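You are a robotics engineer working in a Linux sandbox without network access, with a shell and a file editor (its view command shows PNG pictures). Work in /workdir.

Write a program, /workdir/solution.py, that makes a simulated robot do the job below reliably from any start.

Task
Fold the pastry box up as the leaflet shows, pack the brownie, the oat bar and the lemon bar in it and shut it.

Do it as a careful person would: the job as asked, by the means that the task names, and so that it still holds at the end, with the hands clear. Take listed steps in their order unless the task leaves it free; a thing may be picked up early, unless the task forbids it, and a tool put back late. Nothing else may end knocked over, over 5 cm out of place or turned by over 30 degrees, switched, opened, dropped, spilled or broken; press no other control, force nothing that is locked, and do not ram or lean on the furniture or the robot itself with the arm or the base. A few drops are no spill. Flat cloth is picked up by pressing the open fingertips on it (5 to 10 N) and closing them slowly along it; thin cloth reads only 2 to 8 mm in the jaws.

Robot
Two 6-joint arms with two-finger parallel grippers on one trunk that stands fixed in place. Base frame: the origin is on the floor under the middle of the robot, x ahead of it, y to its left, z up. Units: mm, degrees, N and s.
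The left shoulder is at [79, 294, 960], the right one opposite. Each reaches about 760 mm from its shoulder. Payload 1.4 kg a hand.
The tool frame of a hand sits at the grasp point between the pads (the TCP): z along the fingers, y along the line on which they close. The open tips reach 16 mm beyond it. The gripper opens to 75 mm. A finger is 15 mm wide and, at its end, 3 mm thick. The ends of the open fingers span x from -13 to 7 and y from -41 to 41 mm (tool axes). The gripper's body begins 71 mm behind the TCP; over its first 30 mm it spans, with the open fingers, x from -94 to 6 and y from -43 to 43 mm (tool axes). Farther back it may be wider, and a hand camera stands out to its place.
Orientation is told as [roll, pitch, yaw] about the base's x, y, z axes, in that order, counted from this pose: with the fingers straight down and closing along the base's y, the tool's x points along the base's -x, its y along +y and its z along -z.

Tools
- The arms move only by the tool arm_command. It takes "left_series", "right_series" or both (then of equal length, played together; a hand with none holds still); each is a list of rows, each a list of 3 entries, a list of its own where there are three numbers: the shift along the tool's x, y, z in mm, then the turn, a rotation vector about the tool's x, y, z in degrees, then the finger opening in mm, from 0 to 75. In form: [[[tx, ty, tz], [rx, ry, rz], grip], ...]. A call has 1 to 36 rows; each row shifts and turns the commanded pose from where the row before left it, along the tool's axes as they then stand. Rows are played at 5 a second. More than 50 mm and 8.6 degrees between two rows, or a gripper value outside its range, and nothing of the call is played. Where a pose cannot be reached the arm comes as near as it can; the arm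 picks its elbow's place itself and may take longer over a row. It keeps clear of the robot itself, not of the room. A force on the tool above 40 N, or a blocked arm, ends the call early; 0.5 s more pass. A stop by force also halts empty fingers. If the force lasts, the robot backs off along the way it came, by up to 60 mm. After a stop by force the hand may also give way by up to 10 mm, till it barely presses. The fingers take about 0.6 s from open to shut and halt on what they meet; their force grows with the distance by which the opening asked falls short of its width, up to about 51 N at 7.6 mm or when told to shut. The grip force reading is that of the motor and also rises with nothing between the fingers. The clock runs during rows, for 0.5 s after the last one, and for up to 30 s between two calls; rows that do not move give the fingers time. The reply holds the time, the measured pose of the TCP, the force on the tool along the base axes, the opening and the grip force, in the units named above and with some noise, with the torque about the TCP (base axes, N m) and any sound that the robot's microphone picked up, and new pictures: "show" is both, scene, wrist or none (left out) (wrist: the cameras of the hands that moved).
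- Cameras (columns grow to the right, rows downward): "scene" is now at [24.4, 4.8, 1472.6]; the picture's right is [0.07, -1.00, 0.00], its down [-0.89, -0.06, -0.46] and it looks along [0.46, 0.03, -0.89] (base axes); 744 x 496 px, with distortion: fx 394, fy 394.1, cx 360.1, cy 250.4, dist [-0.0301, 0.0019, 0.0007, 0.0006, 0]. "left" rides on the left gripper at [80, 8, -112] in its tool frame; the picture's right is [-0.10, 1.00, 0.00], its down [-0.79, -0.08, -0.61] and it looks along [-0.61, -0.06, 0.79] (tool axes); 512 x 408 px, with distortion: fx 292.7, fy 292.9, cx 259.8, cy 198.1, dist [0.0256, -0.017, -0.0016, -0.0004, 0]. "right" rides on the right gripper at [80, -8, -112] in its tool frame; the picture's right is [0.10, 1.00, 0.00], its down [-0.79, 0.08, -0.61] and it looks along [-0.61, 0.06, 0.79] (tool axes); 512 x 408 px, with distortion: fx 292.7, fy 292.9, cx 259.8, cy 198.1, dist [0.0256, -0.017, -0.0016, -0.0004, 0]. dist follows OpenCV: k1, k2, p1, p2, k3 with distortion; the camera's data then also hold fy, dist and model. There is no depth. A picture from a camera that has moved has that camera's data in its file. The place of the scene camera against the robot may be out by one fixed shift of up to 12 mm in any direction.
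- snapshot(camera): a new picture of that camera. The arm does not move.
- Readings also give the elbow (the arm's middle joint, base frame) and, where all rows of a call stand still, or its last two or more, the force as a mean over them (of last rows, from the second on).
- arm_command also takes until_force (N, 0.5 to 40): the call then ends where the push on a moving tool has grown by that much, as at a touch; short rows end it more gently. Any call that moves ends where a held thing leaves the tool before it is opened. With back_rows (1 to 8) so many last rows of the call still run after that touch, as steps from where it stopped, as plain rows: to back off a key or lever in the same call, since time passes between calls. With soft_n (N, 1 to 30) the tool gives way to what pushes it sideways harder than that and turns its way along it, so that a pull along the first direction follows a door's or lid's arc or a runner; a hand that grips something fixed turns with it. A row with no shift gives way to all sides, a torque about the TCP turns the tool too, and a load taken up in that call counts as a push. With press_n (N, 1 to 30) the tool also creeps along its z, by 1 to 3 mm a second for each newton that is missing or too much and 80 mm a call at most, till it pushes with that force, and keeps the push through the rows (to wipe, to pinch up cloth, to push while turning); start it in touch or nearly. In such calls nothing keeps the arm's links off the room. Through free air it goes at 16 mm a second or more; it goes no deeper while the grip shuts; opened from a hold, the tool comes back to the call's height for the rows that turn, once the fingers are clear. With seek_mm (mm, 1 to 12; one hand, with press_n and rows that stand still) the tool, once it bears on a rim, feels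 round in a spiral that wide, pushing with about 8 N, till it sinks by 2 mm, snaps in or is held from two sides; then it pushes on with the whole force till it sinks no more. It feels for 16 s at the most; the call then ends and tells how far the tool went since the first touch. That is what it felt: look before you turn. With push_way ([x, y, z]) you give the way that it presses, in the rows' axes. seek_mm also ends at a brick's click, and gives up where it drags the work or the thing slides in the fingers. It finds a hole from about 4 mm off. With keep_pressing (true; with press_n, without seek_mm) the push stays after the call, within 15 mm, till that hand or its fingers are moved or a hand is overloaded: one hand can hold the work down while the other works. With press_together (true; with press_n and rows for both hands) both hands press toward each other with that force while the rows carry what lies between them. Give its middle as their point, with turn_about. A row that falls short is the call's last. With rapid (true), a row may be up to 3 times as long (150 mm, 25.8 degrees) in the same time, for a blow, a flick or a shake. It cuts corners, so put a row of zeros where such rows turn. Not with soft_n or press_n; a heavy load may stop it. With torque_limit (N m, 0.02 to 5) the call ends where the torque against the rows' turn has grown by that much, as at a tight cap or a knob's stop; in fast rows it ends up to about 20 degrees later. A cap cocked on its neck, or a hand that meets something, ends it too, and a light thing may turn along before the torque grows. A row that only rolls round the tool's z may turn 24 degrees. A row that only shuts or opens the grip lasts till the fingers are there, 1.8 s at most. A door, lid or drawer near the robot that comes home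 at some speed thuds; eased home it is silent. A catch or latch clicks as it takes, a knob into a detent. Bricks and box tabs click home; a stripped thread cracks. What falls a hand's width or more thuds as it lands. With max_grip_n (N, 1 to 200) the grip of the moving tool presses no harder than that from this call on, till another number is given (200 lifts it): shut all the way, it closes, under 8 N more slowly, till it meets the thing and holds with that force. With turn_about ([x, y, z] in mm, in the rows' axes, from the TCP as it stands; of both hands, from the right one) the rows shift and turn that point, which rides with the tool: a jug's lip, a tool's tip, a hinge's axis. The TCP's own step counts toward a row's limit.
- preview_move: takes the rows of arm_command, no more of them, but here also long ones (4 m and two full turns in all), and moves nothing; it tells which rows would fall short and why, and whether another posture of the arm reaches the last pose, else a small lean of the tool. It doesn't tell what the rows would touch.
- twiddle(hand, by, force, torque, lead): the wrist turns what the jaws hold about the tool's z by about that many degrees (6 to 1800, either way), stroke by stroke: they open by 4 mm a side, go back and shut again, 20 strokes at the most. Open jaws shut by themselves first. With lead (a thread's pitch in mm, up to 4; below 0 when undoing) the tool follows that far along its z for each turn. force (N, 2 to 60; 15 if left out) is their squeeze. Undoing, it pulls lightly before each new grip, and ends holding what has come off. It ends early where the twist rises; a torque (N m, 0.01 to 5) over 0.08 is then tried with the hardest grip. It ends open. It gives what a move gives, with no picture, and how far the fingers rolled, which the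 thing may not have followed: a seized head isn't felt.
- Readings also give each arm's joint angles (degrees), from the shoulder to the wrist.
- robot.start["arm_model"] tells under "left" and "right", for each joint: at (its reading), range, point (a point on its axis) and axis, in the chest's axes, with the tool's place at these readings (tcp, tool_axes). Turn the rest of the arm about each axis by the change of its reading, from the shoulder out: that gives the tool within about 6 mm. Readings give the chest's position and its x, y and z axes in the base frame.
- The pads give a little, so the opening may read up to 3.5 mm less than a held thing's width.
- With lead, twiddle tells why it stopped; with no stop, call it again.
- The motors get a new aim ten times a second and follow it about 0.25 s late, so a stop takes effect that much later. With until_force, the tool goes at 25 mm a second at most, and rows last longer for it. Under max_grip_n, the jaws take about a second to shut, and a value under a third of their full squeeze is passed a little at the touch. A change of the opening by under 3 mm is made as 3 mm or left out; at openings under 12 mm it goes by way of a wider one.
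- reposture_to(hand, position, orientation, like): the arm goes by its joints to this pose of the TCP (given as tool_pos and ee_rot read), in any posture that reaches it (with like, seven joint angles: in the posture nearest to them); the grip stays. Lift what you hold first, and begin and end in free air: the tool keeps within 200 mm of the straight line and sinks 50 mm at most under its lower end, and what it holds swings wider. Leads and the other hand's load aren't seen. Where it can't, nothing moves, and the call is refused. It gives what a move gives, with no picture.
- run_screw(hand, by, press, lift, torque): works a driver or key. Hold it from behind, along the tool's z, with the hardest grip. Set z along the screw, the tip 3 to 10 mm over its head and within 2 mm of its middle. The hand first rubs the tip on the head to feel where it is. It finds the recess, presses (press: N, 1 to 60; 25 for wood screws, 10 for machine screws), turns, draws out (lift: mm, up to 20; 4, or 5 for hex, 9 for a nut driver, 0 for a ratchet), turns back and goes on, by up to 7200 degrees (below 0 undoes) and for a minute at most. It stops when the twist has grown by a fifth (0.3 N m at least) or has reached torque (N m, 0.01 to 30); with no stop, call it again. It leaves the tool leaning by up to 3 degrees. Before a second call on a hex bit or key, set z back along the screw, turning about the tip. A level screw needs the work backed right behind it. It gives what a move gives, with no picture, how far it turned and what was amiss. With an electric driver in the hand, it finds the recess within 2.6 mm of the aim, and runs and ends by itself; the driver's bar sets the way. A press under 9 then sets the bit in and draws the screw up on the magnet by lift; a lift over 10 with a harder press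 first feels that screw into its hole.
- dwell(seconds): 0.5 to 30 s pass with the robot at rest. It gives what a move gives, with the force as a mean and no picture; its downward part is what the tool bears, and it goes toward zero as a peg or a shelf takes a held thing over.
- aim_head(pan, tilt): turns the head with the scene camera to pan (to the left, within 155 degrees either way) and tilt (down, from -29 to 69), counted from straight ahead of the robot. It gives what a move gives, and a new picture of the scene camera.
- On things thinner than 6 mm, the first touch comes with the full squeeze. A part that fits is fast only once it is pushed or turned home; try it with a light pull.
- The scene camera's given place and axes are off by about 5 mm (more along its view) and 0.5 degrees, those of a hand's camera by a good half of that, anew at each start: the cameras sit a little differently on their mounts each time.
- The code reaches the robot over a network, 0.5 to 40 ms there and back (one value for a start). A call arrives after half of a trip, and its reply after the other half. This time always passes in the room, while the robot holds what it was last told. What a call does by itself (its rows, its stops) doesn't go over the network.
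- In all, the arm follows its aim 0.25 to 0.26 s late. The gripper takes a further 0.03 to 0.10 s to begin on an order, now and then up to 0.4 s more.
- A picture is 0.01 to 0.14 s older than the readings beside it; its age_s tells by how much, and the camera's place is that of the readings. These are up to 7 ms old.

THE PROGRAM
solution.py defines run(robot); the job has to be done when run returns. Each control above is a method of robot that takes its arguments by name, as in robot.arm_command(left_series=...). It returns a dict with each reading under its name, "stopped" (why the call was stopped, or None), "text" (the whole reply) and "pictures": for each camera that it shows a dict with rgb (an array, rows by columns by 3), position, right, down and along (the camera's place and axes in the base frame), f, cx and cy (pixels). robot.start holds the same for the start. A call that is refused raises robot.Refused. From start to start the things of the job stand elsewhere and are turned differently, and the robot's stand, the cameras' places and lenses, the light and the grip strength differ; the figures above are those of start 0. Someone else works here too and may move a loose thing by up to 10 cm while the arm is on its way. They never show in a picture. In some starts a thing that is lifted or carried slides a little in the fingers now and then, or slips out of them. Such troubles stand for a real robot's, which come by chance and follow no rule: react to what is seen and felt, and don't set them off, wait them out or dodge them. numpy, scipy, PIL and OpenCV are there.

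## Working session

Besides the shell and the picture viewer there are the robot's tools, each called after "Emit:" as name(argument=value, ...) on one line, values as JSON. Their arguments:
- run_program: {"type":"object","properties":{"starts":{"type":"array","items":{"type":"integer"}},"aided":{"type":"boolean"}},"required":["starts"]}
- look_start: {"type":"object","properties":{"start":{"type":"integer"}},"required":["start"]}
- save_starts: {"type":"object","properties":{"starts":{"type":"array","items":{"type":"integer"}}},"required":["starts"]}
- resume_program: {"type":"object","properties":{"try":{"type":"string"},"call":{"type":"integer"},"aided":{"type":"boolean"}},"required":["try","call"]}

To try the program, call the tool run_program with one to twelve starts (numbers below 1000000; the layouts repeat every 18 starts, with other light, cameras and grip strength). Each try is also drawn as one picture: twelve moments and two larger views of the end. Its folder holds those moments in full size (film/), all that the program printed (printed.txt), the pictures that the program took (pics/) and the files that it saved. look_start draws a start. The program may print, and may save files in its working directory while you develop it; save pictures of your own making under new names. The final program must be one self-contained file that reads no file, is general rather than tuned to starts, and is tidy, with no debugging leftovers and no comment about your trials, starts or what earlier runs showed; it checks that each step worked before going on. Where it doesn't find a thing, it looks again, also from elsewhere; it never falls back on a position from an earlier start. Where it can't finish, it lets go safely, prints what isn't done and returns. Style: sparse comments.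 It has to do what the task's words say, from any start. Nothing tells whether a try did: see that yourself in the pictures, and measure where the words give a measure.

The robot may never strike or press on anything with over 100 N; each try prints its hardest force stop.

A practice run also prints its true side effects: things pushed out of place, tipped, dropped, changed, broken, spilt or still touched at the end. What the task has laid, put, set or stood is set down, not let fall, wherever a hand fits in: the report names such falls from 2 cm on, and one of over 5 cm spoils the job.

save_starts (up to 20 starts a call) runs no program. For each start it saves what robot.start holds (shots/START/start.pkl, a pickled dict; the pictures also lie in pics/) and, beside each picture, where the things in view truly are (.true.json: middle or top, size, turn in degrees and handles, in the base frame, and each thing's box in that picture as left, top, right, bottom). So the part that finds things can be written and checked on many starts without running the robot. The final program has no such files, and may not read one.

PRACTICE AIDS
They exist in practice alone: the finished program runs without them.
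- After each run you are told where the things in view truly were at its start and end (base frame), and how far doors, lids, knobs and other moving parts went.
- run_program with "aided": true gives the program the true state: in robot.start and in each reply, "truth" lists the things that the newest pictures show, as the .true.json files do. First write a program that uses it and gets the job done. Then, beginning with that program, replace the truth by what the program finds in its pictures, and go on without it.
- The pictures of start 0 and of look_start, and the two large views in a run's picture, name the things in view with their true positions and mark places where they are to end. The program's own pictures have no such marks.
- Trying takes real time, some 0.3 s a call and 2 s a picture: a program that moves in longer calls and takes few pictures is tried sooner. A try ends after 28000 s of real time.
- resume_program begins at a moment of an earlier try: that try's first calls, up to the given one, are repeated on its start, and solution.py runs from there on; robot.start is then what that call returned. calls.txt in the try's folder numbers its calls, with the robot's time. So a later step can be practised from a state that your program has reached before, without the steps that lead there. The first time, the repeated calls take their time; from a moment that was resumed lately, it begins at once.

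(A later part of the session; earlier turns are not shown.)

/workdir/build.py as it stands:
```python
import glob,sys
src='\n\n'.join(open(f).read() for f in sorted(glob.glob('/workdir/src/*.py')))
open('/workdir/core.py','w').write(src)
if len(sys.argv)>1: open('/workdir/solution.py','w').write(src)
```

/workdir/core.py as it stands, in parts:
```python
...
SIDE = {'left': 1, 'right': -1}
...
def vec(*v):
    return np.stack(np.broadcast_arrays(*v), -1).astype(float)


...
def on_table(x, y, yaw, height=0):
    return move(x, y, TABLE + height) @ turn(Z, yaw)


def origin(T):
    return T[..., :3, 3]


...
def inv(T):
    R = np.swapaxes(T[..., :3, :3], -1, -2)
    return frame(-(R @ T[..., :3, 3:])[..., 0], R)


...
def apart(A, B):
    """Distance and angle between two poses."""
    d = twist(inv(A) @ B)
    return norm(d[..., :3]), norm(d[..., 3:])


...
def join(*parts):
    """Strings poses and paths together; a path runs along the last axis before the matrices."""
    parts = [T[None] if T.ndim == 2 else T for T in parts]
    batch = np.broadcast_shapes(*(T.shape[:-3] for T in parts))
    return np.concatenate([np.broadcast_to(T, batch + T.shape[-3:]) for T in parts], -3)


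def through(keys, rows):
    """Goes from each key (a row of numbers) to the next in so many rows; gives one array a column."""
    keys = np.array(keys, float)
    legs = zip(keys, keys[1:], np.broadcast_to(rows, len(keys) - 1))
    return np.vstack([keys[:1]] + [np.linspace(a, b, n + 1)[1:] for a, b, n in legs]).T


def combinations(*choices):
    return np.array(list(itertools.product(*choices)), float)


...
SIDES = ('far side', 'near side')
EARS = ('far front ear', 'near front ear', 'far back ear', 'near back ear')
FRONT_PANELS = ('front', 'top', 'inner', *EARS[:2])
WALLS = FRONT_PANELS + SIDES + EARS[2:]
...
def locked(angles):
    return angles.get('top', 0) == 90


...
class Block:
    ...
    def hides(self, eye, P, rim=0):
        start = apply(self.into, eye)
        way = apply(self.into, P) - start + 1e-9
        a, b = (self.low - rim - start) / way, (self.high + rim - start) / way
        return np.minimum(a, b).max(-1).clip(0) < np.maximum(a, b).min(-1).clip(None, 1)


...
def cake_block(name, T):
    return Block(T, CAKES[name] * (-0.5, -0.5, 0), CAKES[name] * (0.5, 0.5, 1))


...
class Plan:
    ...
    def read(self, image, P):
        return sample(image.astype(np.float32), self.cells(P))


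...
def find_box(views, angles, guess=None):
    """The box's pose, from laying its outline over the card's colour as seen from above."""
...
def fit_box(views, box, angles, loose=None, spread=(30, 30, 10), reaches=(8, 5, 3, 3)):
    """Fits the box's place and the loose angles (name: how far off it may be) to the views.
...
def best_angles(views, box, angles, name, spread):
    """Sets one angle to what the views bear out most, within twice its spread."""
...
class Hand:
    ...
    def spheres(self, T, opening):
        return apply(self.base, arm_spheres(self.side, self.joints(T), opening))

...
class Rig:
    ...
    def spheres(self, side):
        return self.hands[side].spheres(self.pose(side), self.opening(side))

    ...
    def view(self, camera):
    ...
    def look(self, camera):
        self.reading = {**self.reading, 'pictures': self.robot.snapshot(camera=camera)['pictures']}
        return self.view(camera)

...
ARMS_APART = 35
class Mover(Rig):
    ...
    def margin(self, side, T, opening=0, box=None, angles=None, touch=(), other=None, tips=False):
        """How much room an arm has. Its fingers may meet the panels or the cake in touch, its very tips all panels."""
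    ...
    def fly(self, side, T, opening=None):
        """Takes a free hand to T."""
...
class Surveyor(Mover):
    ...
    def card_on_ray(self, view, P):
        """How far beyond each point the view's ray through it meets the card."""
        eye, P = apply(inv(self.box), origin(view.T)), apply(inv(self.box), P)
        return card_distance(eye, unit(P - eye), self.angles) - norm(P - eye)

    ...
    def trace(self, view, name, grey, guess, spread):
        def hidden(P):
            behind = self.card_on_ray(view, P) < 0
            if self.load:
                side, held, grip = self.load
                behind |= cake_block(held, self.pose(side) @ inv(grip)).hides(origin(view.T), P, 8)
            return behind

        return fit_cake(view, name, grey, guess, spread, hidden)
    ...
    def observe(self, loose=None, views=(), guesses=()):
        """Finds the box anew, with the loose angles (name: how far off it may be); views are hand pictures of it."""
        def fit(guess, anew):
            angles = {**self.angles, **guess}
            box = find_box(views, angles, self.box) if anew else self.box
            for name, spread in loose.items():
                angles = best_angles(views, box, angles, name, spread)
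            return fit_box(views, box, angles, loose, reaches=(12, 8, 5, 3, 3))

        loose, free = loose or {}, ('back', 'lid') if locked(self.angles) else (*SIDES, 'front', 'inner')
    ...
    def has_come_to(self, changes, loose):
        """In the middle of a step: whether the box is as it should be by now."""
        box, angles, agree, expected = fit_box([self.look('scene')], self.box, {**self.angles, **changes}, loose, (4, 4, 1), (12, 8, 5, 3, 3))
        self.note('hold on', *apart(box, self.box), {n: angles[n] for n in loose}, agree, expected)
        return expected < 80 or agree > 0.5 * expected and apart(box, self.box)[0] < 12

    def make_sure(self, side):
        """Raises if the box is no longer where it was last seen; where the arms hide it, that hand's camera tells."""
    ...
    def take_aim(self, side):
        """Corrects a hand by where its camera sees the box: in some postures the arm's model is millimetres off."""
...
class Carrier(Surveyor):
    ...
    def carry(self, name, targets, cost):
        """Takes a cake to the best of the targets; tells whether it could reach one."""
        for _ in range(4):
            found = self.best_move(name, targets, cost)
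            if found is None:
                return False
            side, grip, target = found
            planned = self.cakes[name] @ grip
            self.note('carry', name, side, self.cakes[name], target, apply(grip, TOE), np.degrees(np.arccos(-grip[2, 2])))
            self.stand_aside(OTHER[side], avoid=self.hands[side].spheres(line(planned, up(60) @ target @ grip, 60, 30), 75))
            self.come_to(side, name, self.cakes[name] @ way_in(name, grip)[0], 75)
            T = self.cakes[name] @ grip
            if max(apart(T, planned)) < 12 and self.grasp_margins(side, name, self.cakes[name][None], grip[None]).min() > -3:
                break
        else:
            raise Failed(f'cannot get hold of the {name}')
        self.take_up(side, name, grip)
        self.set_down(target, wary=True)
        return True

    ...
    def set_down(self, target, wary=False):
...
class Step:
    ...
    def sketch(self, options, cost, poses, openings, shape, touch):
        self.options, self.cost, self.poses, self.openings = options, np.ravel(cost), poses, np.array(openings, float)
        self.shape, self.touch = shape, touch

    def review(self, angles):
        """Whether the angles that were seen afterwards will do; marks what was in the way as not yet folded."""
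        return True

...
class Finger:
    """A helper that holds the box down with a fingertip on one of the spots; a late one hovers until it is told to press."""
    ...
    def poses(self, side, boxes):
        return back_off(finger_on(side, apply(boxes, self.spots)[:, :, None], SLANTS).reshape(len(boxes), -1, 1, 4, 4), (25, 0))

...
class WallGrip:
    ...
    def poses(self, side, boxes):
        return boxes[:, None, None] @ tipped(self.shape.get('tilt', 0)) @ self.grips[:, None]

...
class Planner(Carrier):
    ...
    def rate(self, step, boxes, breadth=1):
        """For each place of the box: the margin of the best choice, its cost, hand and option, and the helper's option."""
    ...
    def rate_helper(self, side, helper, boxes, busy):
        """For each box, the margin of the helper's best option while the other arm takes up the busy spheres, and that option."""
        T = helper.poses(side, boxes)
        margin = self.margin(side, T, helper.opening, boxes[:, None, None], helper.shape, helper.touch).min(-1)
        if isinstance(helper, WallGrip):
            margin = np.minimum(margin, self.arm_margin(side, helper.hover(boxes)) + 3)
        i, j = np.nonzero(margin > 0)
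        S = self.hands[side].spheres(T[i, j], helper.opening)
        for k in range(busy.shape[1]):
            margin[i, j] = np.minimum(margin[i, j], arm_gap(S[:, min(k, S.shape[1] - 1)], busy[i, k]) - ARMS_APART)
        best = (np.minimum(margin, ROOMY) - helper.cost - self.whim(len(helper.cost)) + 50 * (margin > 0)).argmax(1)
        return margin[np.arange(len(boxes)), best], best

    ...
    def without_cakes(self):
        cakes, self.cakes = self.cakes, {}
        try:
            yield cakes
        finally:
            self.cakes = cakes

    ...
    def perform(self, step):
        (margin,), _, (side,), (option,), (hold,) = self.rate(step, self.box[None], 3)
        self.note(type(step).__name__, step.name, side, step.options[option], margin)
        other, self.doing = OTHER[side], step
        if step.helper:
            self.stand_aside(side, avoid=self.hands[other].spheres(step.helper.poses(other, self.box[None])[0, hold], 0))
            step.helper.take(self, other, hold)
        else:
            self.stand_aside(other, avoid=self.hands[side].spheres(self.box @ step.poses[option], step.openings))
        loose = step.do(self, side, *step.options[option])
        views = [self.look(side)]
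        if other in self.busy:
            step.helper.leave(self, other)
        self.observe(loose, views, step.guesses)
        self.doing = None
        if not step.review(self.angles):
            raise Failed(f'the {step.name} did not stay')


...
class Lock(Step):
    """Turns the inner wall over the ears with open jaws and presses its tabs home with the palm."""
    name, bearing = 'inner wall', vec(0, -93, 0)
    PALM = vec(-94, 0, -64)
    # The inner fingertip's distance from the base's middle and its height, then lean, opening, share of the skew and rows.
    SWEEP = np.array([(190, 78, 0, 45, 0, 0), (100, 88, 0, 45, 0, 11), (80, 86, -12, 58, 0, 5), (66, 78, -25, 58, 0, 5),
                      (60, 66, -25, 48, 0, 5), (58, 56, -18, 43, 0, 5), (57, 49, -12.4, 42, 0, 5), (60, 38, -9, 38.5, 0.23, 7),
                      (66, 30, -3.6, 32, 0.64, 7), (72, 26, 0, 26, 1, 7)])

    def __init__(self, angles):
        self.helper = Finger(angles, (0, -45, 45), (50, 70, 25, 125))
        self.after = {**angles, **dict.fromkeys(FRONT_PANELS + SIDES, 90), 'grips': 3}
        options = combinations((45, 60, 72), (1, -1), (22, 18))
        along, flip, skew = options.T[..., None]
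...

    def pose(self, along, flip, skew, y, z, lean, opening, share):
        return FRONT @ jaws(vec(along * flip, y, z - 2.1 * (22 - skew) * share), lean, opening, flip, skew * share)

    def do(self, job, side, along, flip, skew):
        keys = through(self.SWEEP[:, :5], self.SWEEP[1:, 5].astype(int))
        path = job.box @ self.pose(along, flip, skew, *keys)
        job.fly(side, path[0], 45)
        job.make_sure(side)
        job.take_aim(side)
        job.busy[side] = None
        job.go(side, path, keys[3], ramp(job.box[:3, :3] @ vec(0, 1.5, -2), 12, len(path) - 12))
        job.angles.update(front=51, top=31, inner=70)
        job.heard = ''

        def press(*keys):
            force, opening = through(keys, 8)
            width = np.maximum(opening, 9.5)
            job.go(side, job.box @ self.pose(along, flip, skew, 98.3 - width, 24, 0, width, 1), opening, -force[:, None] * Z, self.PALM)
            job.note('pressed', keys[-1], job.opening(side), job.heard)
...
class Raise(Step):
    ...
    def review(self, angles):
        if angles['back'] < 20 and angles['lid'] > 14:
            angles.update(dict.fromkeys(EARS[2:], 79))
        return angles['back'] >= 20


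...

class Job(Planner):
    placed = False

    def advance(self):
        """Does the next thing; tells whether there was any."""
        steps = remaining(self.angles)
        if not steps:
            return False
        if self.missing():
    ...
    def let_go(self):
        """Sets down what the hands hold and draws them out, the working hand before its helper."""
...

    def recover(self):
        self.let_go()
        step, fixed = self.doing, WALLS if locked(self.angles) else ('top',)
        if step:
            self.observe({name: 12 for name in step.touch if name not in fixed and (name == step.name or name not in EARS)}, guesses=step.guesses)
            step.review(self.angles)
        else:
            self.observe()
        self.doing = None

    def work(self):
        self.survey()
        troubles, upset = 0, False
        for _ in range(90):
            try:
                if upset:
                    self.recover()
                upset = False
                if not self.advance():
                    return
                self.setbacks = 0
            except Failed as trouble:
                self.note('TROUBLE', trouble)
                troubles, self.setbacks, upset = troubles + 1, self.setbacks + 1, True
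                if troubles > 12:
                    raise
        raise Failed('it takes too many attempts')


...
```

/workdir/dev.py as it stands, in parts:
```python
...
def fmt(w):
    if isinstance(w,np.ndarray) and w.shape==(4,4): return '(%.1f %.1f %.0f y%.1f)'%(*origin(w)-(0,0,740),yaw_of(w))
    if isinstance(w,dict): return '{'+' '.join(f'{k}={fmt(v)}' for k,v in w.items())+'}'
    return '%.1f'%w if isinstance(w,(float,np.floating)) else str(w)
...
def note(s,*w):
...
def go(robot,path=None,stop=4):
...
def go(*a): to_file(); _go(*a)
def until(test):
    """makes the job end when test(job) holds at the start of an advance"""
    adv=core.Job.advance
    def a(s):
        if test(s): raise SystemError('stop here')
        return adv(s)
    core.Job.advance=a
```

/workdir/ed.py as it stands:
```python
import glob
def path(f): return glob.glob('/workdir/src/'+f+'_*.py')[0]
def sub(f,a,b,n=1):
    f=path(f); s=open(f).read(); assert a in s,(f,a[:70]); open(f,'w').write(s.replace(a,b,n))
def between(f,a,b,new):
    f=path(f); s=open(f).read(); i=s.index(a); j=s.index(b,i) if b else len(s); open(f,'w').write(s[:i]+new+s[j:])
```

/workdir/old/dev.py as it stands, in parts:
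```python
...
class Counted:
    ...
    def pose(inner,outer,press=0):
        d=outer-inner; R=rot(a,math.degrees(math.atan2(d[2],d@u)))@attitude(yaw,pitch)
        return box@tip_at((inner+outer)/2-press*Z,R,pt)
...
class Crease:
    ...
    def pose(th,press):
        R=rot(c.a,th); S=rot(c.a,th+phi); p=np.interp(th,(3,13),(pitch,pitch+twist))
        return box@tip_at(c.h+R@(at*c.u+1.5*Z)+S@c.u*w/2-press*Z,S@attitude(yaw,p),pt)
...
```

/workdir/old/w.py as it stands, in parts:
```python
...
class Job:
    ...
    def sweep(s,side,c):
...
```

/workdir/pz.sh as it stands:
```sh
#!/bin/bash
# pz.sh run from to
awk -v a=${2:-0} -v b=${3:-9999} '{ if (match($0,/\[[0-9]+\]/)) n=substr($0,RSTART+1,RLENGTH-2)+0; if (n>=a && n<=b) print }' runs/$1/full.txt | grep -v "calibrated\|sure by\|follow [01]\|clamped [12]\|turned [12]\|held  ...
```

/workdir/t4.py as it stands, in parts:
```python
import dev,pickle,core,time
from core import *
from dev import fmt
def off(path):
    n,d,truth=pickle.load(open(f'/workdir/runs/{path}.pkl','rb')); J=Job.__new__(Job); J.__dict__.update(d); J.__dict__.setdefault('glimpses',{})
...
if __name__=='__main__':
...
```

```bash
cd /workdir && cat > e1.py <<'E'
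from ed import *
sub('g',"""            angles = {**self.angles, **guess}
            box = find_box(views, angles, self.box) if anew else self.box
            for name, spread in loose.items():
                angles = best_angles(views, box, angles, name, spread)
            return fit_box(views, box, angles, loose, reaches=(12, 8, 5, 3, 3))
""","""            angles, spreads = {**self.angles, **guess}, {**{name: 8 for name in guess if name in FRONT_PANELS}, **loose}
            box = find_box(views, angles, self.box) if anew else self.box
            for name, spread in spreads.items():
                angles = best_angles(views, box, angles, name, spread)
            return fit_box(views, box, angles, spreads, reaches=(12, 8, 5, 3, 3))
""")
sub('g',"""            behind = self.card_on_ray(view, P) < 0
            if self.load:
                side, held, grip = self.load
                behind |= cake_block(held, self.pose(side) @ inv(grip)).hides(origin(view.T), P, 8)
            return behind
""","""            behind, others = self.card_on_ray(view, P) < 0, {other: T for other, T in self.cakes.items() if other != name}
            if self.load:
                side, held, grip = self.load
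                others[held] = self.pose(side) @ inv(grip)
            for other, T in others.items():
                behind |= cake_block(other, T).hides(origin(view.T), P, 8 if self.load else 0)
            return behind
""")
sub('h',"self.set_down(target, wary=True)","self.set_down(target, wary=self.setbacks < 3)")
between('l',"    def recover(self):","    def work(self):",'''    def recover(self):
        self.let_go()
        step, fixed, guesses = self.doing, *((WALLS, SPRUNG) if locked(self.angles) else (('top',), ()))
        if step:
            loose = {name: 12 for name in step.touch if name not in fixed and (name == step.name or name not in EARS)}
            self.observe(loose, guesses=(*step.guesses, *guesses))
            step.review(self.angles)
        else:
            self.observe(guesses=guesses)
        self.doing = None

''')
sub('l',"class Job(Planner):","""# How the front wall lies if its tabs have come out of their slots again.
SPRUNG = ({'front': 51, 'top': 38, 'inner': 70}, {'front': 20, 'top': 38, 'inner': 66})


class Job(Planner):""")
sub('l',"if troubles > 12:","if troubles > 20 or self.setbacks > 9:")
sub('l',"range(90)","range(110)")
E
python3 e1.py && python3 build.py && grep -n "def hides" -A12 src/*.py | head -20; ls runs/115_start409 | grep ck06; cat > solution.py <<'E'
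import sys; sys.path.insert(0,'/workdir')
from dev import *
core.Job.work0=core.Job.work
def work(s):
    s.recover(); s.work0()
core.Job.work=work
until(lambda J: J.angles.get('near wing',0)>70 or J.angles.get('far wing',0)>70)
def run(robot): go(robot,'115_start409/ck0675',4)
E
```

```text
src/c_box.py:178:    def hides(self, eye, P, rim=0):
src/c_box.py-179-        start = apply(self.into, eye)
src/c_box.py-180-        way = apply(self.into, P) - start + 1e-9
src/c_box.py-181-        a, b = (self.low - rim - start) / way, (self.high + rim - start) / way
src/c_box.py-182-        return np.minimum(a, b).max(-1).clip(0) < np.maximum(a, b).min(-1).clip(None, 1)
src/c_box.py-183-
src/c_box.py-184-
src/c_box.py-185-CHEST = Block(np.eye(4), (-100, -421, 797), (169, 421, 862))
src/c_box.py-186-NECK = Block(np.eye(4), (-70, -60, 860), (65, 60, 1600))
src/c_box.py-187-SHOULDERS = {side: Block(frame(shoulder_of(side)), (-48, -48, -100), (48, 48, 90)) for side in SIDE}
src/c_box.py-188-TABLE_SIZE = vec(1100, 700)
src/c_box.py-189-LEAFLET_SIZE, LEAFLET_LEAN = vec(420, 316), 33
src/c_box.py-190-
ck0618.pkl
ck0629.pkl
ck0640.pkl
ck0661.pkl
ck0675.pkl
ck0688.pkl
```

Emit:
resume_program(try="115_start409", call=675, aided=true)

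```text
start 409: the program ran to its end; ended at 1639 s after 6 calls; force stops 0; side effects: none; picture: runs/119_start409/film.png
truly, at the start (base frame, mm): pastry box middle [329.0, 127.0, 741.0], turned 69.0 degrees; brownie middle [712.0, -9.0, 752.0], turned -95.0 degrees; pastry box inside top [328.0, 128.0, 743.0], turned 69.0 degrees; oat bar middle [534.0, -65.0, 751.0], turned 26.0 degrees; lemon bar middle [611.0, -128.0, 750.0], turned 114.0 degrees; pastry box right side middle [372.0, 238.0, 741.0], turned to 0.0 degrees (shut 90.0, open 0.0); pastry box front wall middle [445.0, 82.0, 741.0], turned to -0.0 degrees (shut 90.0, open 0.0); pastry box right front ear middle [487.0, 194.0, 741.0], turned to -0.0 degrees (shut 90.0, open 0.0); pastry box left front ear middle [401.0, -28.0, 741.0], turned to -0.0 degrees (shut 90.0, open 0.0); pastry box wall top middle [474.0, 71.0, 741.0], turned to -0.0 degrees (shut 90.0, open 0.0); pastry box back wall middle [213.0, 172.0, 741.0], turned to -0.0 degrees (shut 90.0, open 0.0); pastry box left side middle [286.0, 16.0, 741.0], turned to 0.0 degrees (shut 90.0, open 0.0); pastry box right back ear middle [258.0, 282.0, 741.0], turned to 0.0 degrees (shut 90.0, open 0.0); pastry box inner wall middle [502.0, 60.0, 741.0], turned to -0.0 degrees (shut 90.0, open 0.0); pastry box left back ear middle [172.0, 60.0, 741.0], turned to 0.0 degrees (shut 90.0, open 0.0); pastry box lid middle [103.0, 215.0, 741.0], turned to -0.0 degrees (shut 90.0, open 0.0)
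truly, at the end (base frame, mm): pastry box middle [436.0, 20.0, 741.0], turned 27.0 degrees; pastry box inside top [435.0, 21.0, 743.0], turned 27.0 degrees; oat bar middle [587.0, -228.0, 751.0], turned -45.0 degrees; lemon bar middle [627.0, -141.0, 750.0], turned -165.0 degrees; pastry box lid flap middle [298.0, 294.0, 896.0], turned to 1.3 degrees (shut 90.0, open 0.0); pastry box lid middle [339.0, 213.0, 826.0], turned to 6.3 degrees (shut 90.0, open 0.0); pastry box left front ear middle [422.0, -92.0, 770.0], turned to 88.1 degrees (shut 90.0, open 0.0); pastry box left side middle [353.0, -21.0, 769.0], turned to 88.7 degrees (shut 90.0, open 0.0); pastry box right lid wing middle [435.0, 265.0, 828.0], turned to 0.1 degrees (shut 90.0, open 0.0); pastry box left lid wing middle [240.0, 167.0, 828.0], turned to 0.1 degrees (shut 90.0, open 0.0); pastry box inner wall middle [481.0, -72.0, 796.0], turned to 72.7 degrees (shut 90.0, open 0.0); pastry box wall top middle [494.0, -96.0, 788.0], turned to 45.4 degrees (shut 90.0, open 0.0); pastry box front wall middle [486.0, -82.0, 763.0], turned to 52.2 degrees (shut 90.0, open 0.0); pastry box left back ear middle [338.0, 75.0, 770.0], turned to 89.8 degrees (shut 90.0, open 0.0); pastry box back wall middle [382.0, 127.0, 756.0], turned to 31.1 degrees (shut 90.0, open 0.0); box leaflet middle [584.0, 437.0, 873.0], turned -49.0 degrees
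truly, parts that move: pastry box right side turns from 90 (shut) to 0 (open) degrees: 0 at the start, 0 to 89.5 on the way, 88.7 at the end; pastry box front wall turns from 90 (shut) to 0 (open) degrees: -0 at the start, -0 to 90.5 on the way, 52.2 at the end; pastry box right front ear turns from 90 (shut) to 0 (open) degrees: -0 at the start, -0 to -0 on the way, -0 at the end; pastry box left front ear turns from 90 (shut) to 0 (open) degrees: -0 at the start, -0 to 90 on the way, 88.1 at the end; pastry box wall top turns from 90 (shut) to 0 (open) degrees: -0 at the start, -0 to 85 on the way, 45.4 at the end; pastry box back wall turns from 90 (shut) to 0 (open) degrees: -0 at the start, -0 to 47.6 on the way, 31.1 at the end; pastry box left side turns from 90 (shut) to 0 (open) degrees: 0 at the start, 0 to 89.6 on the way, 88.7 at the end; pastry box right back ear turns from 90 (shut) to 0 (open) degrees: 0 at the start, 0 to 89.9 on the way, 89.3 at the end
```

```bash
cd /workdir; cat runs/119_start409/full.txt | cut -c1-200
```

```text
[677] observe (425.7 17.7 0 y26.3) 448/516 back 43>42 (31) lid -9>-8 (6) err [-10.3  -2.3  -0.7]
  off: {'back': '42/31', 'lid': '-8/6'}
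[677] place 2 7 25.0 70 (377.5 28.6 0 y-0.7)
[677] TROUBLE found no hold to slide the box by
[678] observe (425.7 17.8 0 y26.4) 449/517 back 42>41 (31) lid -8>-6 (6) err [-10.3  -2.2  -0.6]
  off: {'back': '41/31', 'lid': '-6/6'}
[678] place 2 7 25.0 56 (408.0 -28.7 0 y-2.5)
[678] TROUBLE found no hold to slide the box by
[679] observe (425.7 17.8 0 y26.4) 460/517 back 41>40 (31) lid -6>-5 (6) err [-10.3  -2.2  -0.6]
  off: {'lid': '-5/6'}
[679] place 2 7 18.7 87 (419.8 -80.5 0 y-0.9)
[679] TROUBLE found no hold to slide the box by
[680] observe (425.7 17.8 0 y26.4) 462/517 back 40>39 (31) lid -5>-4 (6) err [-10.3  -2.2  -0.6]
  off: {'lid': '-4/6'}
[680] place 2 7 25.0 70 (386.2 19.5 0 y-0.9)
[680] TROUBLE found no hold to slide the box by
GAVE UP enough
final {'front': 52, 'top': 45, 'inner': 73, 'back': 31, 'lid': 6, 'flap': 1, 'near side': 89, 'near front ear': 88, 'near back ear': 90, 'near wing': 0, 'far side': 89, 'far front ear': 90, 'far back 
```

```bash
cd /workdir && ls runs/119_start409/*.pkl | head -3; cat > t5.py <<'E'
from dev import *
from t4 import off
J=off('119_start409/ck0677'); print(fmt(J.angles))
J.angles.update(back=35,lid=8)
step=Lock(J.angles)
for b in [J.box]+[on_table(*p) for p in [(450,0,27),(418,70,35),(359,-108,11),(434,110,10),(400,-20,12),(455,-8,26),(460,93,33),(352,2,5),(374,-37,19)]]:
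    with J.without_cakes():
        m={side:J.margin(side,b@step.poses,step.openings,b,step.shape,step.touch) for side in SIDE}
        best=m['right'].min(-1).argmax()
        T=step.helper.poses('left',b[None]); hm=J.margin('left',T,0,b,step.helper.shape,()).min(-1).max()
        print(fmt(b),'main',m['right'][best],m['left'].min(-1).max().round(),'helper',hm.round(),'rate',J.rate(step,b[None],3)[0])
E
python3 t5.py; grep -n "def bare" -A12 src/c_box.py
```

```text
runs/119_start409/ck0677.pkl
runs/119_start409/ck0678.pkl
runs/119_start409/ck0679.pkl
{far side=90 far front ear=90 far back ear=88.8 near side=90 near back ear=88.8 near front ear=90 inner=74.5 front=54.4 top=40.2 grips=2 back=41.7 lid=-7.7 tilt=0 near wing=0.3 flap=6.2}
(425.7 17.7 0 y26.3) main [ 67.3  67.3 102.6  27.9] -374.0 helper 106.0 rate [-8.8]
(450.0 0.0 0 y27.0) main [33.5 33.5 80.4  7.8] -446.0 helper 106.0 rate [-0.3]
(418.0 70.0 0 y35.0) main [  65.8   65.8   73.4 -130.5] -306.0 helper 116.0 rate [-130.5]
(359.0 -108.0 0 y11.0) main [37.7 37.7 80.9 42.3] -475.0 helper 70.0 rate [-28.7]
(434.0 110.0 0 y10.0) main [ 101.9  101.9  123.4 -123. ] -175.0 helper 102.0 rate [-123.]
(400.0 -20.0 0 y12.0) main [ 76.4  76.4 120.1  42.3] -351.0 helper 115.0 rate [5.4]
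(455.0 -8.0 0 y26.0) main [24.7 24.7 71.3  9.3] -464.0 helper 106.0 rate [-4.9]
(460.0 93.0 0 y33.0) main [-108.2 -108.2    6.3 -218.7] -338.0 helper 109.0 rate [-218.7]
(352.0 2.0 0 y5.0) main [137.6 137.6 130.9  42.3] -228.0 helper 120.0 rate [6.2]
(374.0 -37.0 0 y19.0) main [ 66.6  66.6 112.7  42.3] -376.0 helper 102.0 rate [0.]
155:def bare(angles, spots):
156-    """Those of the spots that lie on flat card with nothing over them."""
157-    eye, raised = vec(0, 50, 1e5), {name: angle for name, angle in angles.items() if abs(angle) > 3}
158-    return spots[abs(card_distance(eye, unit(spots - eye), raised) - norm(spots - eye)) < 0.5]
159-
160-
161-CAKES = {'brownie': vec(55, 55, 24), 'oat bar': vec(85, 45, 22), 'lemon bar': vec(70, 45, 21)}
162-HARD_CAKE = 'oat bar'
163-
164-
165-# ---------------------------------------------------------------- the room
166-
167-class Block:
```

```bash
cd /workdir && cat > e1.py <<'E'
from ed import *
sub('i',"""        S = self.hands[side].spheres(T[i, j], helper.opening)
""","""        S, spare = self.hands[side].spheres(T[i, j], helper.opening), ARMS_APART - 7 * np.clip(self.setbacks - 1, 0, 2)
""")
sub('i',"busy[i, k]) - ARMS_APART)","busy[i, k]) - spare)")
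E
python3 e1.py && python3 build.py && sed -i "s/ck0675',4/ck0675',6/" solution.py
cat > strip.py <<'E'
# writes the final solution.py: core.py without the development notes
import ast,subprocess,sys
subprocess.run([sys.executable,'/workdir/build.py'])
src=open('/workdir/core.py').read(); lines=src.split('\n'); drop=set()
def is_note(n): return isinstance(n,ast.Expr) and isinstance(n.value,ast.Call) and isinstance(n.value.func,ast.Attribute) and n.value.func.attr=='note'
for n in ast.walk(ast.parse(src)):
    if is_note(n) or isinstance(n,ast.If) and all(map(is_note,n.body)) and not n.orelse: drop|=set(range(n.lineno-1,n.end_lineno))
    if isinstance(n,ast.FunctionDef) and n.name=='note': drop|=set(range(n.lineno-2,n.end_lineno))
out='\n'.join(l for i,l in enumerate(lines) if i not in drop)
tree=ast.parse(out)
for f in ast.walk(tree):
    if isinstance(f,ast.FunctionDef):
        names=[n for n in ast.walk(f) if isinstance(n,ast.Name)]
        unused={n.id for n in names if isinstance(n.ctx,ast.Store)}-{n.id for n in names if isinstance(n.ctx,ast.Load)}-{'_'}
        if unused: print('unused in',f.name,unused)
used={n.id for n in ast.walk(tree) if isinstance(n,ast.Name) and isinstance(n.ctx,ast.Load)}|{n.attr for n in ast.walk(tree) if isinstance(n,ast.Attribute) and isinstance(n.ctx,ast.Load)}
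for n in ast.walk(tree):
    if isinstance(n,(ast.FunctionDef,ast.ClassDef)) and n.name not in used and not n.name.startswith('__') and n.name!='run': print('never used',n.name)
    if isinstance(n,ast.Attribute) and isinstance(n.ctx,ast.Store) and n.attr not in used: print('never read',n.attr)
for n in tree.body:
    if isinstance(n,ast.Assign):
        for t in ast.walk(n):
            if isinstance(t,ast.Name) and isinstance(t.ctx,ast.Store) and t.id not in used: print('unused constant',t.id)
open(sys.argv[1] if len(sys.argv)>1 else '/workdir/final.py','w').write(out); print(len(out.split('\n')),'lines; longest',max(map(len,out.split('\n'))))
E
python3 strip.py; grep -n "note\|print(\|open(" final.py
```

```text
unused in has_come_to {'angles'}
unused in perform {'margin'}
2994 lines; longest 155
1740:def footprint(P):
1787:        taken = footprint(np.vstack([reserved, apply(self.box, surface(self.angles))]))
2176:        return footprint(rims[S[..., 2] - RADII < TABLE + 40])
2191:            if not self.park(name, np.vstack([reserved, footprint(way)])):
2993:        print(f'Gave up, as {trouble}. Not folded or packed:', ', '.join(undone))
```

Emit:
resume_program(try="115_start409", call=675, aided=true)

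```text
start 409: the program ran to its end; ended at 1748 s after 56 calls; force stops 3, the hardest at 43 N; side effects: bake box is still touched; bake box inner is still touched; picture: runs/120_start409/film.png
truly, at the start (base frame, mm): pastry box middle [329.0, 127.0, 741.0], turned 69.0 degrees; brownie middle [712.0, -9.0, 752.0], turned -95.0 degrees; pastry box inside top [328.0, 128.0, 743.0], turned 69.0 degrees; oat bar middle [534.0, -65.0, 751.0], turned 26.0 degrees; lemon bar middle [611.0, -128.0, 750.0], turned 114.0 degrees; pastry box right side middle [372.0, 238.0, 741.0], turned to 0.0 degrees (shut 90.0, open 0.0); pastry box front wall middle [445.0, 82.0, 741.0], turned to -0.0 degrees (shut 90.0, open 0.0); pastry box right front ear middle [487.0, 194.0, 741.0], turned to -0.0 degrees (shut 90.0, open 0.0); pastry box left front ear middle [401.0, -28.0, 741.0], turned to -0.0 degrees (shut 90.0, open 0.0); pastry box wall top middle [474.0, 71.0, 741.0], turned to -0.0 degrees (shut 90.0, open 0.0); pastry box back wall middle [213.0, 172.0, 741.0], turned to -0.0 degrees (shut 90.0, open 0.0); pastry box left side middle [286.0, 16.0, 741.0], turned to 0.0 degrees (shut 90.0, open 0.0); pastry box right back ear middle [258.0, 282.0, 741.0], turned to 0.0 degrees (shut 90.0, open 0.0); pastry box inner wall middle [502.0, 60.0, 741.0], turned to -0.0 degrees (shut 90.0, open 0.0); pastry box left back ear middle [172.0, 60.0, 741.0], turned to 0.0 degrees (shut 90.0, open 0.0); pastry box lid middle [103.0, 215.0, 741.0], turned to -0.0 degrees (shut 90.0, open 0.0)
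truly, at the end (base frame, mm): pastry box middle [438.0, 16.0, 741.0], turned 24.0 degrees; pastry box inside top [437.0, 17.0, 743.0], turned 24.0 degrees; oat bar middle [587.0, -228.0, 751.0], turned -45.0 degrees; lemon bar middle [627.0, -141.0, 750.0], turned -165.0 degrees; pastry box right back ear middle [456.0, 126.0, 769.0], turned to 89.3 degrees (shut 90.0, open 0.0); pastry box left front ear middle [411.0, -84.0, 769.0], turned to 116.6 degrees (shut 90.0, open 0.0); pastry box inner wall middle [479.0, -77.0, 795.0], turned to 82.4 degrees (shut 90.0, open 0.0); pastry box wall top middle [490.0, -101.0, 790.0], turned to 38.5 degrees (shut 90.0, open 0.0); pastry box back wall middle [388.0, 125.0, 756.0], turned to 31.2 degrees (shut 90.0, open 0.0); pastry box right side middle [521.0, 53.0, 769.0], turned to 90.5 degrees (shut 90.0, open 0.0); pastry box front wall middle [484.0, -87.0, 764.0], turned to 54.5 degrees (shut 90.0, open 0.0); pastry box left side middle [354.0, -22.0, 769.0], turned to 90.3 degrees (shut 90.0, open 0.0); pastry box left back ear middle [343.0, 75.0, 769.0], turned to 89.7 degrees (shut 90.0, open 0.0); pastry box right front ear middle [530.0, -32.0, 769.0], turned to 114.4 degrees (shut 90.0, open 0.0); pastry box lid middle [349.0, 213.0, 826.0], turned to 6.4 degrees (shut 90.0, open 0.0); pastry box right lid wing middle [447.0, 260.0, 828.0], turned to 0.1 degrees (shut 90.0, open 0.0)
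truly, parts that move: pastry box right side turns from 90 (shut) to 0 (open) degrees: 0 at the start, 0 to 90.6 on the way, 90.5 at the end; pastry box front wall turns from 90 (shut) to 0 (open) degrees: -0 at the start, -0 to 54.8 on the way, 54.5 at the end; pastry box right front ear turns from 90 (shut) to 0 (open) degrees: -0 at the start, -0 to 114.4 on the way, 114.4 at the end; pastry box left front ear turns from 90 (shut) to 0 (open) degrees: -0 at the start, -0 to 120.8 on the way, 116.6 at the end; pastry box wall top turns from 90 (shut) to 0 (open) degrees: -0 at the start, -0 to 55.4 on the way, 38.5 at the end; pastry box back wall turns from 90 (shut) to 0 (open) degrees: -0 at the start, -0 to 31.3 on the way, 31.2 at the end; pastry box left side turns from 90 (shut) to 0 (open) degrees: 0 at the start, 0 to 90.6 on the way, 90.3 at the end; pastry box right back ear turns from 90 (shut) to 0 (open) degrees: 0 at the start, 0 to 89.3 on the way, 89.3 at the end
```

```bash
cd /workdir; ./pz.sh 120_start409 670 900 150 | grep -v "off:"
```

```text
[677] obs (425 17 y26) 444/516 back 43>42 (31) lid -9>-8 (6)
[677] place 2 7 25 70 (377 28 y-0.7)
[677] TROUBLE found no hold to slide the box by
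[678] obs (425 17 y26) 453/517 back 42>41 (31) lid -8>-6 (6)
[678] place 3 7 11 8 (423 -37 y15)
[678] TROUBLE found no hold to slide the box by
[679] obs (425 17 y26) 458/517 back 41>40 (31) lid -6>-5 (6)
[679] place 3 7 15 7 (418 -32 y14)
[679] TROUBLE found no hold to slide the box by
[680] obs (425 17 y26) 463/517 back 40>39 (31) lid -5>-4 (6)
[680] Lock inner wall right [60. 1. 18.] 8.0
 [689] stopped row 15 (right hand): the force on the tool passed its limit at 43 N 
[690] TROUBLE stopped in row 15 (right hand): the force on the tool passed its limit at 43 N 
[700] obs (422 17 y25) 479/517 back 39>38 (31) lid -4>-2 (6) front 55>54 (52) inner 74>76 (77)
[700] Lock inner wall right [72. 1. 18.] 7.6
[704] follow 2.1 0.0 336 326
 [709] stopped row 17 (right hand): the force on the tool passed its limit at 41 N 
[710] TROUBLE stopped in row 17 (right hand): the force on the tool passed its limit at 41 N 
[720] obs (424 15 y24) 478/517 back 38>40 (31) lid -2>-5 (6) front 54>53 (52) inner 76>76 (77)
[720] Lock inner wall right [60. 1. 18.] 7.6
[724] follow 2.9 0.0 349 341
 [729] stopped row 17 (right hand): the force on the tool passed its limit at 40 N 
[730] TROUBLE stopped in row 17 (right hand): the force on the tool passed its limit at 40 N 
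GAVE UP enough
final {'front': 55, 'top': 38, 'inner': 83, 'back': 31, 'lid': 6, 'flap': 1, 'nside': 90, 'nfront ear': 120, 'nback ear': 90, 'nwing': 0, 'fside': 90,
```

```bash
cd /workdir && cat > e1.py <<'E'
from ed import *
between('j',"    SWEEP = np.array([(190","    def pose(self, along, flip, skew, y, z, lean",'''    PUSH = [(190, 78, 0, 45, 0, 0), (100, 88, 0, 45, 0, 11), (80, 86, -12, 58, 0, 5), (66, 78, -25, 58, 0, 5)]
    SCOOP = [(92, 115, -25, 70, 0, 0), (90, 69, -25, 70, 0, 11), (74, 71, -25, 68, 0, 5), (64, 71, -25, 58, 0, 5)]
    ROLL = [(60, 66, -25, 48, 0, 5), (58, 56, -18, 43, 0, 5), (57, 49, -12.4, 42, 0, 5), (60, 38, -9, 38.5, 0.23, 7),
            (66, 30, -3.6, 32, 0.64, 7), (72, 26, 0, 26, 1, 7)]

    def __init__(self, angles):
        self.helper = Finger(angles, (0, -45, 45), (50, 70, 25, 125))
        self.after = {**angles, **dict.fromkeys(FRONT_PANELS + SIDES, 90), 'grips': 3}
        over = angles['top'] + angles['inner'] > 80  # the inner wall lies over the ears already
        self.sweep, (front, top, inner) = np.array((self.SCOOP if over else self.PUSH) + self.ROLL), (51, 38, 70) if over else (41, 0, 32)
        options = combinations((45, 60, 72), (1, -1), (22, 18))
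        along, flip, skew = options.T[..., None]
        shape = {**angles, 'front': vec(front, front, 90, 90), 'top': vec(top, top, 20, 80), 'inner': vec(inner, inner, 60, 95)}
        keys = self.sweep[[0, 0, 3, 9], :5].T
        self.sketch(options, (along - 45) / 8 + (22 - skew), self.pose(along, flip, skew, *keys), keys[3], shape, FRONT_PANELS)

''')
sub('j',"through(self.SWEEP[:, :5], self.SWEEP[1:, 5].astype(int))","through(self.sweep[:, :5], self.sweep[1:, 5].astype(int))")
sub('j',"job.fly(side, path[0], 45)\n        job.make_sure(side)\n        job.take_aim(side)\n        job.busy[side] = None\n        job.go(side, path, keys[3]","job.fly(side, path[0], keys[3, 0])\n        job.make_sure(side)\n        job.take_aim(side)\n        job.busy[side] = None\n        job.go(side, path, keys[3]")
sub('j',"angles['top'] + angles['inner'] > 80","angles.get('top', 0) + angles.get('inner', 0) > 80")
sub('g',"box, angles, agree, expected = fit_box([self.look('scene')], self.box, {**self.angles, **changes}, loose, (4, 4, 1), (12, 8, 5, 3, 3))\n        self.note('hold on', *apart(box, self.box), {n: angles[n] for n in loose}, agree, expected)",
 "box, _, agree, expected = fit_box([self.look('scene')], self.box, {**self.angles, **changes}, loose, (4, 4, 1), (12, 8, 5, 3, 3))\n        self.note('hold on', *apart(box, self.box), agree, expected)")
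sub('i',"(margin,), _, (side,), (option,), (hold,) = self.rate(step, self.box[None], 3)\n        self.note(type(step).__name__, step.name, side, step.options[option], margin)",
 "_, _, (side,), (option,), (hold,) = self.rate(step, self.box[None], 3)\n        self.note(type(step).__name__, step.name, side, step.options[option], self.rate(step, self.box[None], 3)[0][0])")
E
python3 e1.py && python3 build.py; grep -n "SWEEP" src/*
```

```text
(no output)
```

Emit:
resume_program(try="115_start409", call=675, aided=true)

```text
start 409: the program ran to its end; ended at 1790 s after 65 calls; force stops 0; side effects: none; picture: runs/121_start409/film.png
truly, at the start (base frame, mm): pastry box middle [329.0, 127.0, 741.0], turned 69.0 degrees; brownie middle [712.0, -9.0, 752.0], turned -95.0 degrees; pastry box inside top [328.0, 128.0, 743.0], turned 69.0 degrees; oat bar middle [534.0, -65.0, 751.0], turned 26.0 degrees; lemon bar middle [611.0, -128.0, 750.0], turned 114.0 degrees; pastry box right side middle [372.0, 238.0, 741.0], turned to 0.0 degrees (shut 90.0, open 0.0); pastry box front wall middle [445.0, 82.0, 741.0], turned to -0.0 degrees (shut 90.0, open 0.0); pastry box right front ear middle [487.0, 194.0, 741.0], turned to -0.0 degrees (shut 90.0, open 0.0); pastry box left front ear middle [401.0, -28.0, 741.0], turned to -0.0 degrees (shut 90.0, open 0.0); pastry box wall top middle [474.0, 71.0, 741.0], turned to -0.0 degrees (shut 90.0, open 0.0); pastry box back wall middle [213.0, 172.0, 741.0], turned to -0.0 degrees (shut 90.0, open 0.0); pastry box left side middle [286.0, 16.0, 741.0], turned to 0.0 degrees (shut 90.0, open 0.0); pastry box right back ear middle [258.0, 282.0, 741.0], turned to 0.0 degrees (shut 90.0, open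 0.0); pastry box inner wall middle [502.0, 60.0, 741.0], turned to -0.0 degrees (shut 90.0, open 0.0); pastry box left back ear middle [172.0, 60.0, 741.0], turned to 0.0 degrees (shut 90.0, open 0.0); pastry box lid middle [103.0, 215.0, 741.0], turned to -0.0 degrees (shut 90.0, open 0.0)
truly, at the end (base frame, mm): pastry box middle [435.0, 33.0, 741.0], turned 25.0 degrees; pastry box inside top [434.0, 35.0, 743.0], turned 25.0 degrees; oat bar middle [587.0, -228.0, 751.0], turned -45.0 degrees; lemon bar middle [627.0, -141.0, 750.0], turned -165.0 degrees; pastry box left front ear middle [418.0, -78.0, 769.0], turned to 89.6 degrees (shut 90.0, open 0.0); pastry box left side middle [352.0, -6.0, 769.0], turned to 89.3 degrees (shut 90.0, open 0.0); pastry box left lid wing middle [271.0, 176.0, 852.0], turned to 91.3 degrees (shut 90.0, open 0.0); pastry box wall top middle [475.0, -51.0, 797.0], turned to 87.0 degrees (shut 90.0, open 0.0); pastry box lid middle [345.0, 224.0, 834.0], turned to 6.5 degrees (shut 90.0, open 0.0); pastry box inner wall middle [473.0, -48.0, 770.0], turned to 92.3 degrees (shut 90.0, open 0.0); pastry box right lid wing middle [442.0, 272.0, 836.0], turned to 0.1 degrees (shut 90.0, open 0.0); pastry box left back ear middle [338.0, 91.0, 769.0], turned to 89.6 degrees (shut 90.0, open 0.0); pastry box back wall middle [384.0, 141.0, 757.0], turned to 34.9 degrees (shut 90.0, open 0.0); pastry box right back ear middle [451.0, 145.0, 769.0], turned to 89.2 degrees (shut 90.0, open 0.0); pastry box right side middle [518.0, 73.0, 769.0], turned to 89.3 degrees (shut 90.0, open 0.0); box leaflet middle [584.0, 437.0, 873.0], turned -49.0 degrees
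truly, parts that move: pastry box right side turns from 90 (shut) to 0 (open) degrees: 0 at the start, 0 to 89.3 on the way, 89.3 at the end; pastry box front wall turns from 90 (shut) to 0 (open) degrees: -0 at the start, -0 to 90 on the way, 89.5 at the end; pastry box right front ear turns from 90 (shut) to 0 (open) degrees: -0 at the start, -0 to -0 on the way, -0 at the end; pastry box left front ear turns from 90 (shut) to 0 (open) degrees: -0 at the start, -0 to 90 on the way, 89.6 at the end; pastry box wall top turns from 90 (shut) to 0 (open) degrees: -0 at the start, -0 to 90.9 on the way, 87 at the end; pastry box back wall turns from 90 (shut) to 0 (open) degrees: -0 at the start, -0 to 37.1 on the way, 34.9 at the end; pastry box left side turns from 90 (shut) to 0 (open) degrees: 0 at the start, 0 to 89.3 on the way, 89.3 at the end; pastry box right back ear turns from 90 (shut) to 0 (open) degrees: 0 at the start, 0 to 89.3 on the way, 89.2 at the end
```

```bash
cd /workdir; ./pz.sh 121_start409 680 900 150 | grep -v "off:"
```

```text
[680] obs (425 17 y26) 464/517 back 40>39 (31) lid -5>-4 (6)
[680] Lock inner wall right [60. 1. 18.] 8.0
[692] pressed (12, 26) 26 
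[695] pressed (20, 6) 18 
[696] pressed (28, 19) 19 
[697] pressed (20, 6) 8.9 
 [698] heard click, click
[698] pressed (29, 14) 14 click, click
[699] pressed (0, 24) 24 click, click
[705] obs (426 27 y25) 430/531 back 39>39 (32) lid -4>-2 (7)
[705] Seat front wall right [ 0. 90. 0.] 20
[709] aim [-0. -2.5] 99 [-0. -2.5] 99
[711] seated 7.6 29
[716] obs (425 27 y25) 572/609 back 39>38 (32) lid -2>-1 (7)
[716] Wing nwing left [ 24. 12. 160.] 18
[719] aim [0.1 6.5] 9 [ 0.1 -0. ] 0
[721] wall 8.9
[739] obs (424 31 y24) 668/703 back 38>38 (35) lid -1>1 (6) nwing 89>89 (91)
GAVE UP stop here
final {'front': 90, 'top': 87, 'inner': 92, 'back': 35, 'lid': 6, 'flap': -9, 'nside': 89, 'nfront ear': 90, 'nback ear': 90, 'nwing': 91, 'fside': 89
```

```bash
cd /workdir && cp -r src bak/src122 && python3 strip.py solution.py && python3 -c "import solution" && cp solution.py bak/final122.py
```

```text
2997 lines; longest 155
```

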